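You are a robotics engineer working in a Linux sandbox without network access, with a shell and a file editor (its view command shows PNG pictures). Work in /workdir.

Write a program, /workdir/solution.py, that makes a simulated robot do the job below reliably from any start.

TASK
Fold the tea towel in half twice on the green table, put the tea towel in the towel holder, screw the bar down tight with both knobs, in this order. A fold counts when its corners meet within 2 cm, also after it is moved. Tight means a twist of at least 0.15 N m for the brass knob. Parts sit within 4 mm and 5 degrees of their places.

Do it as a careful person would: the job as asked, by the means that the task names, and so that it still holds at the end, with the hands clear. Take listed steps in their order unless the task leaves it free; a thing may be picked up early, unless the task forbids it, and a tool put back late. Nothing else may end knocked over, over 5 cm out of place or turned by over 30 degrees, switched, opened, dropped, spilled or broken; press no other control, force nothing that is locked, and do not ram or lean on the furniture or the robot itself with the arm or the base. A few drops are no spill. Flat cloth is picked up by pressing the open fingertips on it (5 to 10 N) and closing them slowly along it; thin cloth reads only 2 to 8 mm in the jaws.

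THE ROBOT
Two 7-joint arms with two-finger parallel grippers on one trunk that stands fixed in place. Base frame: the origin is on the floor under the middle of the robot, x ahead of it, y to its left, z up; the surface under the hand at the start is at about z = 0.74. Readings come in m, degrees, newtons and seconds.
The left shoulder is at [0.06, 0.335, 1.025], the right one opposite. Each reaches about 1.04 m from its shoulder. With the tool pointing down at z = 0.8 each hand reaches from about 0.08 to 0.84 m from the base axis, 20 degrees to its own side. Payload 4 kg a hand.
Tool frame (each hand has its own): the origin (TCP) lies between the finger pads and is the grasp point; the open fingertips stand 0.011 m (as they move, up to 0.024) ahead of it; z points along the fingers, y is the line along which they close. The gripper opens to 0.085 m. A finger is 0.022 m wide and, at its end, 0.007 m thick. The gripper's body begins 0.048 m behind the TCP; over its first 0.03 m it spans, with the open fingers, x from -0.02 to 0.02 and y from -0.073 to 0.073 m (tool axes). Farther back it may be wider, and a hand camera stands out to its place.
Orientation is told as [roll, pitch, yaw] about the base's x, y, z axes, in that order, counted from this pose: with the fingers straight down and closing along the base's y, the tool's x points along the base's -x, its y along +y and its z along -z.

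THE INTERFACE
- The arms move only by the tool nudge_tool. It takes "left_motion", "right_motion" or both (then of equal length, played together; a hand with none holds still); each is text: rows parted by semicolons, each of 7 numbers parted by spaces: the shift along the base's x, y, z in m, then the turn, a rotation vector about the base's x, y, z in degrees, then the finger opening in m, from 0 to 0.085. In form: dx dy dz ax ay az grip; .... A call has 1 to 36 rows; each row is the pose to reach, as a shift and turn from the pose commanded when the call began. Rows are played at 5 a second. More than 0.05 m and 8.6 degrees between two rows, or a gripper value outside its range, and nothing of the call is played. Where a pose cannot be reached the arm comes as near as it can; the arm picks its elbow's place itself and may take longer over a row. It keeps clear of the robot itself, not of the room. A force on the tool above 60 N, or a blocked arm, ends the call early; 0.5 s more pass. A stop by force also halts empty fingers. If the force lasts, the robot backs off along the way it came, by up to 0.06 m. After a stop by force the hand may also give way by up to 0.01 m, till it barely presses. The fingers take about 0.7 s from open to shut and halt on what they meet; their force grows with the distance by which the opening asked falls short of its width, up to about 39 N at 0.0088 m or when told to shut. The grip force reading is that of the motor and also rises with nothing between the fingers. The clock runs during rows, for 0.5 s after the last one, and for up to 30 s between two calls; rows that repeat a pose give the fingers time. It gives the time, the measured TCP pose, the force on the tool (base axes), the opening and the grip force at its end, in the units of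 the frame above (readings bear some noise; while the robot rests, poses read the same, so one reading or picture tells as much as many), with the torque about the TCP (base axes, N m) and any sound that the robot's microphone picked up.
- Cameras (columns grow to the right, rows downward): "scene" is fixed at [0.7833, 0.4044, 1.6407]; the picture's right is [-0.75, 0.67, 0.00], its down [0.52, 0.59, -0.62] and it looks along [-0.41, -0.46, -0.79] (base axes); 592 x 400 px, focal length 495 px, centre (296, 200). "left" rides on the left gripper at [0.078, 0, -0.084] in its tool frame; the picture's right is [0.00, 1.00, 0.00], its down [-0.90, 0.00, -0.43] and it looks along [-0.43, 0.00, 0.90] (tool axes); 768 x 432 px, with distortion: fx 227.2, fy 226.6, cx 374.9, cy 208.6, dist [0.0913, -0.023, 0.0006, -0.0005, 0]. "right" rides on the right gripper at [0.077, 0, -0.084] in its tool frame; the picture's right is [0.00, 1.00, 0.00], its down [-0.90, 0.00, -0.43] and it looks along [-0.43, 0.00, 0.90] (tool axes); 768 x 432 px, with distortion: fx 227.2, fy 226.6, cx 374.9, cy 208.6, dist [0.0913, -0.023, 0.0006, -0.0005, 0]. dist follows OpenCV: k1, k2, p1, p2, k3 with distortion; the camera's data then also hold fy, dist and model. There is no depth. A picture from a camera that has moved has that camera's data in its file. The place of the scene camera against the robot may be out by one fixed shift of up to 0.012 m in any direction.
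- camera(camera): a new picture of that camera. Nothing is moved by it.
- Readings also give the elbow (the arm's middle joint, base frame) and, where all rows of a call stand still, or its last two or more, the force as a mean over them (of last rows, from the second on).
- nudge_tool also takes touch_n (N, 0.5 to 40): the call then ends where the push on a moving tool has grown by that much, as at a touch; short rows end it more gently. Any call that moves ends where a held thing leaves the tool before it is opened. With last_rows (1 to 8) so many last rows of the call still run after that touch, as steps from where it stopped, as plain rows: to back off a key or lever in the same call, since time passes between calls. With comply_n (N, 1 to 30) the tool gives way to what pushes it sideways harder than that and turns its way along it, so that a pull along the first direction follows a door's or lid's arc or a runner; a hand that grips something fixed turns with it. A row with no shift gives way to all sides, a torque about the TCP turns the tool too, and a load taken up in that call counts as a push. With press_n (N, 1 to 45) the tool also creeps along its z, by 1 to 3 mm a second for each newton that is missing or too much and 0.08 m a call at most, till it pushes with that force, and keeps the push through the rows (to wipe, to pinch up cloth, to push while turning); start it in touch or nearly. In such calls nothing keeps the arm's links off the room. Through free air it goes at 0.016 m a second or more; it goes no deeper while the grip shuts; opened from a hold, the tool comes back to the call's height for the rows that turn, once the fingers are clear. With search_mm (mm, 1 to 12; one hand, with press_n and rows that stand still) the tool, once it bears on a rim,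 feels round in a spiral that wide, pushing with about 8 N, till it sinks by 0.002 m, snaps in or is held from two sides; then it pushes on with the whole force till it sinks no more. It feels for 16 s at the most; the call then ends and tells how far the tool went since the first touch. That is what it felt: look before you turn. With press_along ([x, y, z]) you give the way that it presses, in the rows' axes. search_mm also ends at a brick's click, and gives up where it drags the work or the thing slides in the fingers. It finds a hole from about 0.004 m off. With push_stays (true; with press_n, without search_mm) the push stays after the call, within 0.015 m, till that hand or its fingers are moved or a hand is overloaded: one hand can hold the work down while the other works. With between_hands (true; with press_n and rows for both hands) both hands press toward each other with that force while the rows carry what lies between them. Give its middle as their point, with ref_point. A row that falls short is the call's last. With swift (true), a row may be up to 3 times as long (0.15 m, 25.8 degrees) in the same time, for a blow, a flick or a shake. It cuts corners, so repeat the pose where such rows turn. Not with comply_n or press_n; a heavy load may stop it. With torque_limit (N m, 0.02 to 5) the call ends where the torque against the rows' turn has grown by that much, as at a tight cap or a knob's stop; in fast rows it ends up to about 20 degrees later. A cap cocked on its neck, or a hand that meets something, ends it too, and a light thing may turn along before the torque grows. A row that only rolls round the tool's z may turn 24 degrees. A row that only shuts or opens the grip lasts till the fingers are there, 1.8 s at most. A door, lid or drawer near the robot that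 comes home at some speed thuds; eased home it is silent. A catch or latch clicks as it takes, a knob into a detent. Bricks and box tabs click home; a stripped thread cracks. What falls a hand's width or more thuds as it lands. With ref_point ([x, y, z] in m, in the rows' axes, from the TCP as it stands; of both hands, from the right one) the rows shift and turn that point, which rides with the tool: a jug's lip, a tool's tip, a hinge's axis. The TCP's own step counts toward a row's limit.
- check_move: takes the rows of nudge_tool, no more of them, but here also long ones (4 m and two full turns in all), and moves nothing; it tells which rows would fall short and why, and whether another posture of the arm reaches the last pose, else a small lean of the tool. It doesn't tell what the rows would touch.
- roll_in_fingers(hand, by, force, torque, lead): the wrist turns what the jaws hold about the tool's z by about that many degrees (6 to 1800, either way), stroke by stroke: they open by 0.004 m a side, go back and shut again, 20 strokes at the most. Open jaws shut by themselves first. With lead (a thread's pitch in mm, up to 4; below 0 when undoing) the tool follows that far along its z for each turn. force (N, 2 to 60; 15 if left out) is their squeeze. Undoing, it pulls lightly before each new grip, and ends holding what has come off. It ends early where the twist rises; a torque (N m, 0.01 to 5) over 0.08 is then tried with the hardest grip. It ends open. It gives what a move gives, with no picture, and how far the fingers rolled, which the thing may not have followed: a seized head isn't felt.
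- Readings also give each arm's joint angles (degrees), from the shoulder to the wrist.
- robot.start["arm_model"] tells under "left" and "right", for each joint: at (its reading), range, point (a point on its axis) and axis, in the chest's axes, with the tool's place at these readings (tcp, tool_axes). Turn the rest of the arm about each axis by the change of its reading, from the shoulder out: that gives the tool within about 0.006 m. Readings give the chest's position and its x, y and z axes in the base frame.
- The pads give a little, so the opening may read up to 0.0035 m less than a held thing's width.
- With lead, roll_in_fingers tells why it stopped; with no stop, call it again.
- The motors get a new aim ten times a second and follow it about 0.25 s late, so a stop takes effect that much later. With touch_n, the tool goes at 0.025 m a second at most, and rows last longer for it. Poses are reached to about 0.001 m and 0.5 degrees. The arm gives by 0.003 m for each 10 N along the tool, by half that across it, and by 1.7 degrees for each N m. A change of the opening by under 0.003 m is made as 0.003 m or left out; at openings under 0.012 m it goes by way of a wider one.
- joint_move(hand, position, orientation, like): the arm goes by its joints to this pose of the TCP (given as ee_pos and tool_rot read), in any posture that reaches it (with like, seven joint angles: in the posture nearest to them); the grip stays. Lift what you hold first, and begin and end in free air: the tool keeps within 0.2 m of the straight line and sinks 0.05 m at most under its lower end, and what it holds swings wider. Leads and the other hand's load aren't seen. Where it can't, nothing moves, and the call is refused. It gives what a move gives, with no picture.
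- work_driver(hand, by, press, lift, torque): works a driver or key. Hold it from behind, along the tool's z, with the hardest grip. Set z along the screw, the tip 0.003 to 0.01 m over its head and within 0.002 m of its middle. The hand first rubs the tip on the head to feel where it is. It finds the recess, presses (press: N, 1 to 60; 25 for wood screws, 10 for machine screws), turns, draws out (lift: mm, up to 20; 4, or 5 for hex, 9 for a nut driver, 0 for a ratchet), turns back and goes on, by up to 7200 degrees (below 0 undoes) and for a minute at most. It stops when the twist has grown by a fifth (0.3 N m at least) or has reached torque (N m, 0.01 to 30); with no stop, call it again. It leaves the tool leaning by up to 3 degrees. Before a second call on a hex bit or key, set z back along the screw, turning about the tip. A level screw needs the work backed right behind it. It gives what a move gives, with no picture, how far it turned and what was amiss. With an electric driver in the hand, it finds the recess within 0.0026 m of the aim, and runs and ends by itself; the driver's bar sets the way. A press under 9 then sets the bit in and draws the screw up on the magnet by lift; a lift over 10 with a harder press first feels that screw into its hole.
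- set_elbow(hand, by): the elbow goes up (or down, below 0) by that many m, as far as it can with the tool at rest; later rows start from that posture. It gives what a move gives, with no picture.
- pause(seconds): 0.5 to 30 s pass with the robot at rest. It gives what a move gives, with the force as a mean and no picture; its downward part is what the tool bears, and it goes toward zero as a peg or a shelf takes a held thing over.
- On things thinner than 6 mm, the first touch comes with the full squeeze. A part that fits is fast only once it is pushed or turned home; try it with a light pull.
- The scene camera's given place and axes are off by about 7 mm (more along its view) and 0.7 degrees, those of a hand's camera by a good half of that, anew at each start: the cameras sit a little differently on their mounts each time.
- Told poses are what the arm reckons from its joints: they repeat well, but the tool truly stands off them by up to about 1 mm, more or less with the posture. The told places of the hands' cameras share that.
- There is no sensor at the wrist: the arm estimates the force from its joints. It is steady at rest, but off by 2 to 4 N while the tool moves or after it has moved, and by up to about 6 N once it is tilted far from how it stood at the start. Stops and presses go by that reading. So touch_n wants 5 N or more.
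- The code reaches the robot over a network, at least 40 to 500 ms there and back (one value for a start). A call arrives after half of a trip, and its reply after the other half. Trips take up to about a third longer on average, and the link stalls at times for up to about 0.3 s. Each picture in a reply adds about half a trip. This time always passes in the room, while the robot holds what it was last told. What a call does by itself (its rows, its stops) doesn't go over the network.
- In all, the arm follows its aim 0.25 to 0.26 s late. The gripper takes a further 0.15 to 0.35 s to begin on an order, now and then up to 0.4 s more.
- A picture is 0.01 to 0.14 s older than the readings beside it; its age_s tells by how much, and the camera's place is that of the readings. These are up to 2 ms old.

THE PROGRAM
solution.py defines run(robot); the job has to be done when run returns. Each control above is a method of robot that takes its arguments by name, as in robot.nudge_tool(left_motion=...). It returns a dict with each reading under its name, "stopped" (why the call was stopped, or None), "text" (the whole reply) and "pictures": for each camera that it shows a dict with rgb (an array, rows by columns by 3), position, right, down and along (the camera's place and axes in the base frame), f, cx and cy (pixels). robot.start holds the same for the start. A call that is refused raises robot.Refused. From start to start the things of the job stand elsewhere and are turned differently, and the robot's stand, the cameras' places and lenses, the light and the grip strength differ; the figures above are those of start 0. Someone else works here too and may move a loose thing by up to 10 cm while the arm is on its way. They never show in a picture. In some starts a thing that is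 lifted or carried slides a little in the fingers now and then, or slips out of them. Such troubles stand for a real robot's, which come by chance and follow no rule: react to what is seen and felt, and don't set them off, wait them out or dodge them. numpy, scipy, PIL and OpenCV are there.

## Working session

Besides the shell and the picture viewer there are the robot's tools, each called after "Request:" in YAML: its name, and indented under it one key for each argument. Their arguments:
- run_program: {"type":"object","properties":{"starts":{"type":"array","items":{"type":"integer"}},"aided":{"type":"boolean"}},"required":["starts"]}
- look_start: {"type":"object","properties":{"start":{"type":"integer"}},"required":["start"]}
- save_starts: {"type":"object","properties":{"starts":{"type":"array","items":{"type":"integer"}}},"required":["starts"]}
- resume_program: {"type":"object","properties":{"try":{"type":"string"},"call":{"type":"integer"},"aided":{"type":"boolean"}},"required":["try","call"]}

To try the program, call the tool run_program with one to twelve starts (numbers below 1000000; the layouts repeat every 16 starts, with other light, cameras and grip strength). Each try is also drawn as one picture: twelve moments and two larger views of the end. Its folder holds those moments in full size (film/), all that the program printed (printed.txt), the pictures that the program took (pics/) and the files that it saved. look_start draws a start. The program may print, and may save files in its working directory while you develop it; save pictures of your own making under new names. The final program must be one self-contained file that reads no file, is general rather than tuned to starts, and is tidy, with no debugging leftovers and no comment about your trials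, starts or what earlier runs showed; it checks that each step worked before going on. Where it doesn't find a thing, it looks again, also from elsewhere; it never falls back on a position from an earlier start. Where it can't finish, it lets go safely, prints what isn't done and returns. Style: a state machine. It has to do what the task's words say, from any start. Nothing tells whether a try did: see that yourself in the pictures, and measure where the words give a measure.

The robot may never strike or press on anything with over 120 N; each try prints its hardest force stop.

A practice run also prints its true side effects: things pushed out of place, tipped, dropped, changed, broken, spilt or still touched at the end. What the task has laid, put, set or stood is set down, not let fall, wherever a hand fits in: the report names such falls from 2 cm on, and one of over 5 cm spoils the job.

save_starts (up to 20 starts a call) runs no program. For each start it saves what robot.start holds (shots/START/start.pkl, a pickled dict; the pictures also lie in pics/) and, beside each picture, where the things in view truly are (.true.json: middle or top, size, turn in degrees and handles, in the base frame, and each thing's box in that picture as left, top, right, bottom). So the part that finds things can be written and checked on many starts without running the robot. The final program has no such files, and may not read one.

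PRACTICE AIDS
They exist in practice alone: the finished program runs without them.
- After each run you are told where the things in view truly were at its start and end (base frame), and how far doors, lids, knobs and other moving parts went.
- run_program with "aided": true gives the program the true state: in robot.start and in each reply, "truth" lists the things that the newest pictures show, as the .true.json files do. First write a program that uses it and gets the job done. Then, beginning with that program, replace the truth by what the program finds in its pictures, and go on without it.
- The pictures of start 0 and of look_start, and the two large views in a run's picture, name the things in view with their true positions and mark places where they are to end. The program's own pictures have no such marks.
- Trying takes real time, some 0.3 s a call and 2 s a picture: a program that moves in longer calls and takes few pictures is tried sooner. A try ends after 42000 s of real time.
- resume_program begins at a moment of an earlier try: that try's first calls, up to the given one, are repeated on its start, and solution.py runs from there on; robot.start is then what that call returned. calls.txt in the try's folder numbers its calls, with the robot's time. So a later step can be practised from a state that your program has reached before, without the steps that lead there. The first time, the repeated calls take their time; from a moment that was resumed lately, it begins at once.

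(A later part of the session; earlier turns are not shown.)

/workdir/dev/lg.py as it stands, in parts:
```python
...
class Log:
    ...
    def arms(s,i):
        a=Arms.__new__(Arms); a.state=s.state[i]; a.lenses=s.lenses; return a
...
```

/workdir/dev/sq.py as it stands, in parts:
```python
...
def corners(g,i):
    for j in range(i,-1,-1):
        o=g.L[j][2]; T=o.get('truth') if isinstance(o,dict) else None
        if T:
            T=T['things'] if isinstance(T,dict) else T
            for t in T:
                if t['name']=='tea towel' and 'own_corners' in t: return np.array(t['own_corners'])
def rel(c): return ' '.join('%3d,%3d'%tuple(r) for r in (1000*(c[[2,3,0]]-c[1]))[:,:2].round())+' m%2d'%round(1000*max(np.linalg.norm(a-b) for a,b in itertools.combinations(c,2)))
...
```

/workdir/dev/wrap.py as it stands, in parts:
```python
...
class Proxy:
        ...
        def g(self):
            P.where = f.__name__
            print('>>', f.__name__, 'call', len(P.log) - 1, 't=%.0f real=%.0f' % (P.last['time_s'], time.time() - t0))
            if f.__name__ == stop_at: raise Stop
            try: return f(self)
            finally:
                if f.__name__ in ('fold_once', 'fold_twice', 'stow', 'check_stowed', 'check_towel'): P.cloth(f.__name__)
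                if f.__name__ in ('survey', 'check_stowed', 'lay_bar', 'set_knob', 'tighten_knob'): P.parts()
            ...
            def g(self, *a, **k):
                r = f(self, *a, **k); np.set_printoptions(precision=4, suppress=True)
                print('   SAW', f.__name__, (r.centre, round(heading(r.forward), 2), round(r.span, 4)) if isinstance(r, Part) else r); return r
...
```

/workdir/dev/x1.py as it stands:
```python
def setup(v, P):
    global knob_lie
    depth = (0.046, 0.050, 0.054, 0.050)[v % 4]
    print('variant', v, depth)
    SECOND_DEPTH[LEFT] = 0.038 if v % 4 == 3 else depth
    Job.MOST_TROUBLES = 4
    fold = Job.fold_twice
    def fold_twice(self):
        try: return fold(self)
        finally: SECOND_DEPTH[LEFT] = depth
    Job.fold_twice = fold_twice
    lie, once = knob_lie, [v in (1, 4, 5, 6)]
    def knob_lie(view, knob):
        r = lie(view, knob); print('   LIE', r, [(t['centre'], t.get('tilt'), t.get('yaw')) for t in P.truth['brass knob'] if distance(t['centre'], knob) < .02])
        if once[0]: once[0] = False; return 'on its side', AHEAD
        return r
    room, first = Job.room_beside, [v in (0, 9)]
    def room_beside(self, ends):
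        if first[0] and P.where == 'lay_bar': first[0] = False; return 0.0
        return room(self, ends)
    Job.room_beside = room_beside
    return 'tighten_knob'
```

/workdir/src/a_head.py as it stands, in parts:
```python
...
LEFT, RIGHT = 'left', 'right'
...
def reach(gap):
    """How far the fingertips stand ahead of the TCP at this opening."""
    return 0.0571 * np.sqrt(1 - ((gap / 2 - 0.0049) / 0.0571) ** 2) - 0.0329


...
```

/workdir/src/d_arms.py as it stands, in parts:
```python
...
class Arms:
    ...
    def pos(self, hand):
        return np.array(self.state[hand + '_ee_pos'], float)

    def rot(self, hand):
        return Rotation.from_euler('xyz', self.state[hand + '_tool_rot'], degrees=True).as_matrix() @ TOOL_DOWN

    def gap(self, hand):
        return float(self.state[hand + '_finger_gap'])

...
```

```bash
cd /workdir; cat > /tmp/a.py <<'E'
import sys; sys.argv=['x']
exec(open('/workdir/dev/sq.py').read().split("if __name__")[0])
R=[]
for d in sorted(glob.glob('/workdir/runs/0[12][34579]_start*')):
    run=d.split('/')[-1]
    try: g=Log(run)
    except Exception: continue
    if len(g.L[0])!=4: continue
    nud=[i for i,l in enumerate(g.L) if l[3]=='stow' and l[0]=='nudge_tool' and 'right_motion' in l[1]]
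    if not nud: continue
    k=[n for n,i in enumerate(nud) if 'press_n' in g.L[i][1]]
    if not k or k[0]+2>=len(nud): continue
    k=k[0]; p,s,u=nud[k:k+3]; a=g.arms(p); b=g.arms(s)
    def tips(a):
        r=a.rot(RIGHT); t=[a.pos(RIGHT)+r[:,2]*reach(a.gap(RIGHT))+sg*r[:,1]*a.gap(RIGHT)/2 for sg in (1,-1)]; t.sort(key=lambda x:-x[1]); return np.array(t)
    c,e=corners(g,p),corners(g,s); ta,tb=tips(a),tips(b)
    R.append((1000*g.arms(u).gap(RIGHT),'%s g %4.1f %4.1f pre %s z %s tipz %s -> %s pin dy %4.1f F %s -> %s dc1 %s dtop %d w %d'%(run.ljust(11),1000*b.gap(RIGHT),1000*g.arms(u).gap(RIGHT),rel(c),(1000*(c[[3,0],2]-.741)).round().astype(int),(1000*(ta[:,2]-.74)).round(1),(1000*(tb[:,2]-.74)).round(1),1000*(tb[0,1]-ta[0,1]),np.round(g.L[p][2]['right_ft_force'][1:]).astype(int),np.round(g.L[s][2]['right_ft_force'][1:]).astype(int),(1000*(e[1]-c[1]))[:2].round().astype(int),1000*((e[0]-e[1])[1]-(c[0]-c[1])[1]),1000*(c[1,1]-ta[0,1]))))
for _,l in sorted(R,key=lambda r:(r[1].startswith('027'),r[0])): print(l)
E
python3 /tmp/a.py | sed 's/, /,/g; s/  */ /g'
```

```text
017_start10 g 3.3 1.3 pre 4,-2 8,-2 -136,-182 m231 z [10 0] tipz [6. 1.7] -> [5.2 4.3] pin dy -0.9 F [-1 10] -> [0 7] dc1 [4 1] dtop 17 w 123
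019_start3 g 4.0 2.0 pre 1, 2 4, 5 -1,-2 m 9 z [7 8] tipz [5. 0.9] -> [3. 1.9] pin dy -1.5 F [-2 10] -> [-1 6] dc1 [0 8] dtop -5 w 125
024_start34 g 2.0 2.0 pre 0, 1 1, 4 -1,-6 m10 z [5 6] tipz [4.8 0.5] -> [1.9 1.3] pin dy -1.6 F [-1 10] -> [1 4] dc1 [ 6 -1] dtop -7 w 124
019_start1 g 3.6 2.4 pre 5, 0 11,-13 -42,-226 m231 z [23 0] tipz [ 4.5 -0. ] -> [3.1 2.1] pin dy -1.7 F [-2 11] -> [-3 9] dc1 [2 0] dtop 31 w 177
023_start6 g 4.1 2.4 pre 1, 2 6, 1 -1,-7 m11 z [7 7] tipz [4.5 0.5] -> [2.3 1.2] pin dy -2.1 F [ 0 10] -> [-2 8] dc1 [3 0] dtop -8 w 129
024_start15 g 6.8 2.5 pre -1, 4 1, 6 -4,-2 m 9 z [6 7] tipz [4.8 0.7] -> [4.7 2.8] pin dy 0.6 F [-1 10] -> [-1 7] dc1 [1 2] dtop -2 w 121
023_start10 g 7.9 2.6 pre 2, 0 4, 0 3,-11 m20 z [ 7 16] tipz [5.8 1.7] -> [6. 3.8] pin dy 0.8 F [-1 10] -> [-2 8] dc1 [-1 2] dtop -2 w 130
017_start0 g 4.0 3.5 pre 3,-1 8, 0 5,-8 m11 z [4 6] tipz [4.7 0.6] -> [6.8 5.7] pin dy 0.5 F [-1 9] -> [-2 11] dc1 [-3 2] dtop -2 w 127
023_start9 g 3.9 3.6 pre 1, 0 3, 3 1,-6 m 9 z [5 6] tipz [5.4 1.1] -> [6.2 5.1] pin dy -0.1 F [-2 9] -> [ 0 10] dc1 [-1 -1] dtop -3 w 127
024_start14 g 7.6 4.0 pre 1, 0 6, 2 2,-8 m14 z [ 8 11] tipz [4.7 0.6] -> [5.3 3.1] pin dy 0.5 F [-1 10] -> [-1 10] dc1 [ 2 -1] dtop 0 w 117
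017_start6 g 4.3 4.1 pre 3, 0 7, 1 -1,-10 m14 z [ 7 10] tipz [4.7 0.6] -> [2.7 1.5] pin dy -0.5 F [-2 10] -> [-2 5] dc1 [-2 -1] dtop 1 w 121
023_start7 g 4.7 4.3 pre 1, 2 0,-4 0,-8 m16 z [15 13] tipz [5.2 0.8] -> [2.8 1.5] pin dy -1.9 F [-1 11] -> [-3 6] dc1 [0 0] dtop -1 w 123
023_start8 g 7.6 4.3 pre 0, 2 5, 6 -1,-1 m10 z [7 7] tipz [5.1 1. ] -> [5.1 2.9] pin dy 0.8 F [-2 10] -> [-3 8] dc1 [ 1 -1] dtop -1 w 118
024_start12 g 7.9 4.3 pre 2,-1 5, 0 4,-9 m12 z [6 7] tipz [4.7 0.6] -> [4.2 2. ] pin dy 1.3 F [-1 10] -> [-3 8] dc1 [-1 -1] dtop 0 w 123
017_start1 g 4.4 4.4 pre 3, 0 8, 0 4,-7 m11 z [8 8] tipz [4.1 0. ] -> [1.8 0.6] pin dy -1.3 F [-1 9] -> [-1 4] dc1 [ 0 -1] dtop -2 w 120
017_start4 g 7.1 4.4 pre 5,-2 10, 1 11,-17 m21 z [8 5] tipz [4.9 1. ] -> [4.5 2.5] pin dy 1.2 F [-2 10] -> [-3 7] dc1 [ 2 -3] dtop -1 w 137
024_start33 g 6.0 4.4 pre 1, 1 3, 5 1,-3 m 8 z [6 7] tipz [5. 0.7] -> [3.2 1.5] pin dy -1.1 F [-2 10] -> [-2 8] dc1 [ 1 -1] dtop 0 w 123
024_start35 g 4.8 4.4 pre 1, 0 7, 1 3,-8 m17 z [ 7 15] tipz [5.1 0.9] -> [2.7 1.3] pin dy -0.9 F [-3 10] -> [-2 6] dc1 [ 0 -2] dtop -2 w 122
023_start0 g 6.1 4.5 pre 1, 1 2, 4 -10,-7 m17 z [ 8 12] tipz [4.8 0.5] -> [3. 1.3] pin dy -0.2 F [-3 10] -> [-4 7] dc1 [-4 -2] dtop 0 w 123
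017_start9 g 9.1 4.7 pre 3, 0 8, 4 3,-4 m11 z [6 7] tipz [4.9 0.6] -> [4.5 1.9] pin dy 2.5 F [-1 10] -> [0 6] dc1 [3 0] dtop -1 w 129
019_start6 g 6.0 4.8 pre -2, 4 1,-12 -3,-19 m30 z [18 20] tipz [4.9 0.7] -> [3. 1.3] pin dy -1.4 F [-2 10] -> [-4 4] dc1 [ 2 -2] dtop 0 w 143
023_start4 g 8.0 4.8 pre 2, 1 8, 4 4,-6 m18 z [ 5 16] tipz [5.2 1.1] -> [4.1 1.8] pin dy 0.1 F [-2 10] -> [-4 9] dc1 [2 0] dtop -1 w 113
023_start5 g 9.6 4.8 pre 2,-2 8, 0 4,-9 m11 z [4 5] tipz [4.9 0.7] -> [4.5 1.8] pin dy 0.9 F [-2 10] -> [-1 8] dc1 [ 0 -1] dtop 1 w 120
024_start36 g 7.2 4.8 pre 13,-14 12,10 18,-7 m24 z [5 6] tipz [5.6 1.2] -> [4.4 2.4] pin dy -0.2 F [-1 10] -> [-1 5] dc1 [-1 -3] dtop 0 w 142
024_start38 g 5.3 4.8 pre 2, 0 6, 3 3,-6 m10 z [4 6] tipz [4.8 0.7] -> [2.9 1.5] pin dy -1.6 F [-3 10] -> [-5 8] dc1 [1 0] dtop 0 w 122
017_start3 g 10.9 5.0 pre 3,-1 7, 6 2,-3 m11 z [6 6] tipz [5. 0.8] -> [4.5 1.4] pin dy 0.1 F [-2 11] -> [-4 9] dc1 [ 2 -1] dtop -2 w 119
019_start4 g 5.3 5.3 pre 0, 4 -3,-16 -130,-161 m210 z [14 11] tipz [5.6 1.2] -> [5.4 3.9] pin dy -1.5 F [-2 10] -> [-2 9] dc1 [0 1] dtop 25 w 124
024_start39 g 8.7 5.3 pre 0, 1 3, 4 -1,-5 m10 z [4 6] tipz [5.3 1.1] -> [4.5 2.1] pin dy 1.9 F [-1 10] -> [-2 6] dc1 [ 0 -2] dtop 0 w 127
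023_start3 g 5.9 5.6 pre 0, 3 6, 9 2, 2 m12 z [6 7] tipz [4.8 0.6] -> [3.1 1.5] pin dy -3.1 F [-1 10] -> [-3 6] dc1 [3 1] dtop -1 w 110
024_start37 g 8.4 5.6 pre 1, 0 6, 0 4,-8 m11 z [7 7] tipz [4.4 0.4] -> [3.6 1.3] pin dy 1.7 F [-1 10] -> [-2 8] dc1 [1 0] dtop -1 w 125
017_start7 g 5.9 5.9 pre 3, 0 10, 6 11,-10 m16 z [2 4] tipz [4.9 0.7] -> [3.1 1.5] pin dy -0.7 F [-2 10] -> [-2 5] dc1 [ 3 -1] dtop 0 w 149
023_start2 g 10.0 6.0 pre 1, 0 8,-1 4,-9 m12 z [5 6] tipz [5.2 1. ] -> [4.5 1.8] pin dy 0.8 F [-1 11] -> [-2 7] dc1 [ 0 -1] dtop 0 w 129
024_start13 g 6.3 6.3 pre 1, 0 3, 1 -4,-7 m15 z [ 9 13] tipz [5.1 0.7] -> [3.3 1.6] pin dy -1.9 F [-1 10] -> [-4 6] dc1 [-3 -2] dtop -1 w 123
023_start1 g 8.0 6.4 pre 0, 1 4, 2 1,-7 m10 z [7 7] tipz [4.3 0. ] -> [3.2 1. ] pin dy 0.8 F [-1 10] -> [-2 6] dc1 [1 1] dtop 0 w 120
023_start11 g 8.3 6.4 pre 2, 0 -1, 1 -1,-6 m10 z [8 8] tipz [ 4.2 -0.1] -> [3.4 1.1] pin dy 0.8 F [-4 10] -> [-4 5] dc1 [-2 -2] dtop 1 w 125
027_start4 g 4.4 2.4 pre 2, 0 2,-2 0,-11 m13 z [5 6] tipz [5.1 1. ] -> [5.2 3.9] pin dy -0.8 F [-2 9] -> [-3 9] dc1 [8 9] dtop -9 w 120
027_start7 g 4.7 2.8 pre -2, 2 -1, 6 -5,-3 m10 z [6 7] tipz [4.8 0.7] -> [6.2 4.9] pin dy -1.2 F [-2 10] -> [-3 10] dc1 [13 10] dtop -12 w 108
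027_start0 g 5.1 2.9 pre 0, 1 2, 5 -2,-4 m10 z [5 6] tipz [4.7 0.7] -> [4.7 3.3] pin dy 0.0 F [-2 10] -> [-1 8] dc1 [ 5 -1] dtop -3 w 115
027_start11 g 2.9 2.9 pre 1, 3 3, 4 -2,-4 m10 z [8 8] tipz [ 3.9 -0.2] -> [4.1 3.3] pin dy -0.6 F [-1 10] -> [-1 6] dc1 [11 2] dtop -8 w 107
027_start32 g 3.6 3.1 pre 1, 2 6,20 0,12 m21 z [4 5] tipz [4.7 0.5] -> [3.7 2.7] pin dy -1.4 F [-1 10] -> [-3 4] dc1 [6 4] dtop -2 w 87
027_start6 g 3.1 3.1 pre 2, 1 5, 2 2,-6 m 9 z [7 7] tipz [5. 0.8] -> [7.1 6.2] pin dy 0.4 F [-1 10] -> [ 1 11] dc1 [6 4] dtop -5 w 120
027_start9 g 3.9 3.1 pre 0, 0 4, 3 -1,-5 m 9 z [7 7] tipz [4.9 1. ] -> [2.8 1.7] pin dy -2.0 F [-3 10] -> [-1 6] dc1 [10 -2] dtop -4 w 113
027_start1 g 13.2 3.2 pre 2,-1 3, 0 -6,-8 m14 z [10 10] tipz [4.1 0. ] -> [4.2 0.6] pin dy 0.1 F [ 0 10] -> [-5 8] dc1 [7 0] dtop -1 w 103
027_start2 g 7.6 3.2 pre 2,-1 8, 0 7,-9 m12 z [4 5] tipz [5.4 0.9] -> [5.5 3.4] pin dy 0.4 F [-1 10] -> [0 9] dc1 [6 5] dtop -4 w 119
027_start5 g 15.2 3.2 pre 2,-1 7, 0 6,-9 m13 z [7 7] tipz [4.5 0.6] -> [5.6 1.5] pin dy 0.3 F [-1 10] -> [-5 10] dc1 [7 1] dtop 0 w 107
027_start3 g 3.3 3.3 pre 1, 1 4, 3 0,-5 m 9 z [5 6] tipz [5. 0.9] -> [3.8 2.8] pin dy -1.3 F [-1 10] -> [0 6] dc1 [7 7] dtop -7 w 111
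027_start8 g 3.3 3.3 pre 1, 1 4, 2 0,-5 m 9 z [6 7] tipz [5.7 1.3] -> [5.7 4.8] pin dy -1.8 F [-3 9] -> [-2 6] dc1 [6 0] dtop -6 w 118
```

```bash
cd /workdir; ls; ls dev src; wc -l src/*.py; cat dev/build.sh; cat dev/wrap.py; cat dev/x2.py
```

```text
__pycache__
dev
pics
runs
shots
solution.py
src
start0
summ.py
dev:
base.py
build.sh
buildr.sh
c1.py
c2.py
c3.py
c4.py
cases.py
crop.py
cs.sh
e1.py
e10.py
e11.py
e12.py
e13.py
e2.py
e3.py
e4.py
e5.py
e6.py
e7.py
e8.py
e9.py
ed.py
gp.py
ik.py
kev.py
kset.pkl
kset.py
lg.py
lk.py
mkcases.py
mktex.py
mock.py
mock2.py
mont.py
nth.sh
off.py
p1.py
p2.py
p3.py
p4.py
p5.py
ph.py
pr.sh
r1.py
r2.py
rep.py
rs.py
see0.py
sq.py
st.py
t1.py
t2.py
t3.py
t4.py
t5.py
t6.py
tex.npy
v.sh
wrap.py
x0.py
x1.py
x2.py
x3.py

src:
a_head.py
b_vis.py
c_parts.py
d_arms.py
e_cloth.py
f_job.py
   99 src/a_head.py
  328 src/b_vis.py
  192 src/c_parts.py
  181 src/d_arms.py
   89 src/e_cloth.py
  717 src/f_job.py
 1606 total
#!/bin/bash
# build.sh            -> clean program;   build.sh x1.py -> program + wrapper + experiment
cd /workdir
if [ -z "$1" ]; then cat src/[a-f]_*.py > solution.py; else cat src/[a-f]_*.py dev/wrap.py dev/$1 > solution.py; fi
python3 -c "import ast;ast.parse(open('/workdir/solution.py').read())" && wc -l solution.py


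# ================= development wrapper (not part of the final program)
import pickle, time, traceback, itertools
STATES = 'survey check_towel clear_way fold_once fold_twice stow check_stowed lay_bar set_knob tighten_knob take_knob_off'.split()
class Stop(BaseException): pass
def variant(robot):
    T = {(0.4372,0.1425,1.0709):0,(0.5267,0.1335,0.9947):1,(0.5184,0.1629,1.0357):2,(0.5128,0.1804,1.0087):3,(0.5354,0.092,1.008):4,(0.4545,0.0672,1.0749):5,(0.5368,0.0847,0.9867):6,(0.4517,0.0847,1.043):7,(0.4483,0.1018,1.0784):8,(0.44,0.1324,1.0466):9,(0.5344,0.0993,1.003):10,(0.5162,0.1693,1.0172):11,(0.4449,0.1135,1.0445):12,(0.4484,0.1034,1.0747):13,(0.4525,0.0786,1.0308):14}
    return T[min(T, key=lambda k: np.linalg.norm(np.array(k)-robot.start['left_ee_pos']))]
class Proxy:
    def __init__(s, robot):
        s.r, s.Refused, s.start, s.log, s.truth, s.where, s.last = robot, robot.Refused, robot.start, [], {}, '', robot.start
        s.keep('start', {}, robot.start)
    def keep(s, name, kw, out):
        o = {k: v for k, v in out.items() if k not in ('pictures', 'arm_model')}
        o['pictures'] = {c: {**{k: v for k, v in p.items() if k != 'rgb'}, 'png': cv2.imencode('.png', p['rgb'], [cv2.IMWRITE_PNG_COMPRESSION, 1])[1].tobytes()} for c, p in (out.get('pictures') or {}).items() if c != 'scene'}
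        s.log.append((name, kw, o, s.where))
        if 'time_s' in out: s.last = out
        T = out.get('truth')
        if T:
            T = T['things'] if isinstance(T, dict) else T
            for n in {t['name'] for t in T}: s.truth[n] = [t for t in T if t['name'] == n]
        for ln in out['text'].split('\n'):
            if not (ln.startswith(('left_', 'right_', 'time_s', 'chest')) or 'joints allow' in ln or name in ('start', 'camera', 'pause') or 'changed by as much' in ln):
                print('   NOTE', len(s.log) - 1, ln[:170])
    def __getattr__(s, name):
        def call(**kw):
            try: out = getattr(s.r, name)(**kw)
            except s.Refused as e:
                s.log.append((name, kw, str(e), s.where)); raise
            s.keep(name, kw, out); return out
        return call
    def cloth(s, tag):
        if 'tea towel' in s.truth:
            t = s.truth['tea towel'][0]; c = np.array(t['own_corners'])
            print('   TRUE', tag, 'c1', c[1].tolist(), 'rel', (1000 * (c[[2, 3, 0]] - c[1])).round().astype(int).tolist(),
                  'max', round(1000 * max(np.linalg.norm(a - b) for a, b in itertools.combinations(c, 2))), 'top', t['top_z'])
    def parts(s):
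        print('   PARTS', [(n[:8], t['centre'], t.get('yaw'), t.get('tilt')) for n in s.truth for t in s.truth[n] if 'centre' in t and ('towel holder' in n or 'bar' in n or 'knob' in n)])
def run(robot):
    P = Proxy(robot); t0 = time.time(); v = variant(robot)
    stop_at = setup(v, P)
    def wrap(f):
        def g(self):
            P.where = f.__name__
            print('>>', f.__name__, 'call', len(P.log) - 1, 't=%.0f real=%.0f' % (P.last['time_s'], time.time() - t0))
            if f.__name__ == stop_at: raise Stop
            try: return f(self)
            finally:
                if f.__name__ in ('fold_once', 'fold_twice', 'stow', 'check_stowed', 'check_towel'): P.cloth(f.__name__)
                if f.__name__ in ('survey', 'check_stowed', 'lay_bar', 'set_knob', 'tighten_knob'): P.parts()
        g.__name__ = f.__name__; return g
    for n in STATES: setattr(Job, n, wrap(getattr(Job, n)))
    take = Pinch.take
    def take2(self, arms, edges, *a):
        try: take(self, arms, edges, *a)
        finally: print('   PINCH', {h: (edges[h][:2].round(4).tolist(), round(1000 * arms.gap(h), 1)) for h in edges})
    Pinch.take = take2
    for n in ('find_holder', 'find_bar', 'find_end', 'bar_in_hand', 'take_bar', 'feel_top', 'bar_is_on', 'find_loose_knobs', 'lift_edge', 'left_behind', 'take_knob'):
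        def w(f):
            def g(self, *a, **k):
                r = f(self, *a, **k); np.set_printoptions(precision=4, suppress=True)
                print('   SAW', f.__name__, (r.centre, round(heading(r.forward), 2), round(r.span, 4)) if isinstance(r, Part) else r); return r
            return g
        setattr(Job, n, w(getattr(Job, n)))
    try: main(P)
    except Stop: pass
    except Exception: print(traceback.format_exc())
    finally: pickle.dump(P.log, open('log.pkl', 'wb'))
    P.cloth('END'); print('END t=%.0f real=%.0f' % (P.last['time_s'], time.time() - t0))
    print('.' * 10 + ' ' * 2500)
def main(P): Job(P).run()
def setup(v, P): return None
def setup(v, P):
    global knob_lie
    print('variant', v)
    lie = knob_lie
    def knob_lie(view, knob):
        r = lie(view, knob); print('   LIE', r[0], round(heading(r[1])), [(t['centre'], t.get('tilt'), t.get('yaw')) for t in P.truth['brass knob'] if distance(t['centre'], knob) < .02])
        return r
    def drop(job, place, rot):
        a = job.arms
        a.travel({RIGHT: (place, rot, 0.0)}); job.park = None
        a.jaws(RIGHT, .045, .045, .045, .045)
        raise Trouble('TEST DROP')
    take, left = Job.take_knob, {0: True, 1: True}
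    def take_knob(self, *a):
        tilt = take(self, *a); n = len(self.knobs_on); H = self.holder; arms = self.arms
        if P.where == 'set_knob' and not tilt and left[n]:
            left[n] = False
            if n == 0:
                place = [arms.pos(RIGHT), H.at(.15, .05, .85), H.at(.06, .05, .85), H.at(.1, .004, .85)][v % 4]
                drop(self, place, facing(turn(UP, -45) @ AHEAD))
            d = turn(UP, [-80, -30, 20, 70][v % 4]) @ AHEAD
            arms.travel({RIGHT: (H.at(.2, .12, .85), facing(d), 0.0)})
            drop(self, H.at(.2, .12, .785), lean(facing(d), -d, 50 + 4 * (v % 3)))
        return tilt
    Job.take_knob = take_knob
    tb, once = Job.take_bar, [v % 3 > 0]
    def take_bar(self, *a):
        r = tb(self, *a); H = self.holder
        if P.where == 'lay_bar' and once[0]:
            once[0] = False; self.make_room()
            if v % 3 == 1:
                self.arms.travel({RIGHT: (H.at(.03, .2, .85), facing(H.forward), 0.0)})
                drop(self, H.at(.03, .2, .785), lean(facing(H.forward), -H.left, 50))
            drop(self, H.at(.02, [.11, .07][v % 2], .85), facing(H.forward))
        return r
    Job.take_bar = take_bar
    tk, undo = Job.tighten_knob, [v % 3 == 0]
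    def tighten_knob(self):
        r = tk(self)
        if undo[0]:
            undo[0] = False; self.steps_done -= 1; raise Trouble('TEST UNDO')
        return r
    Job.tighten_knob = tighten_knob
    return None
```

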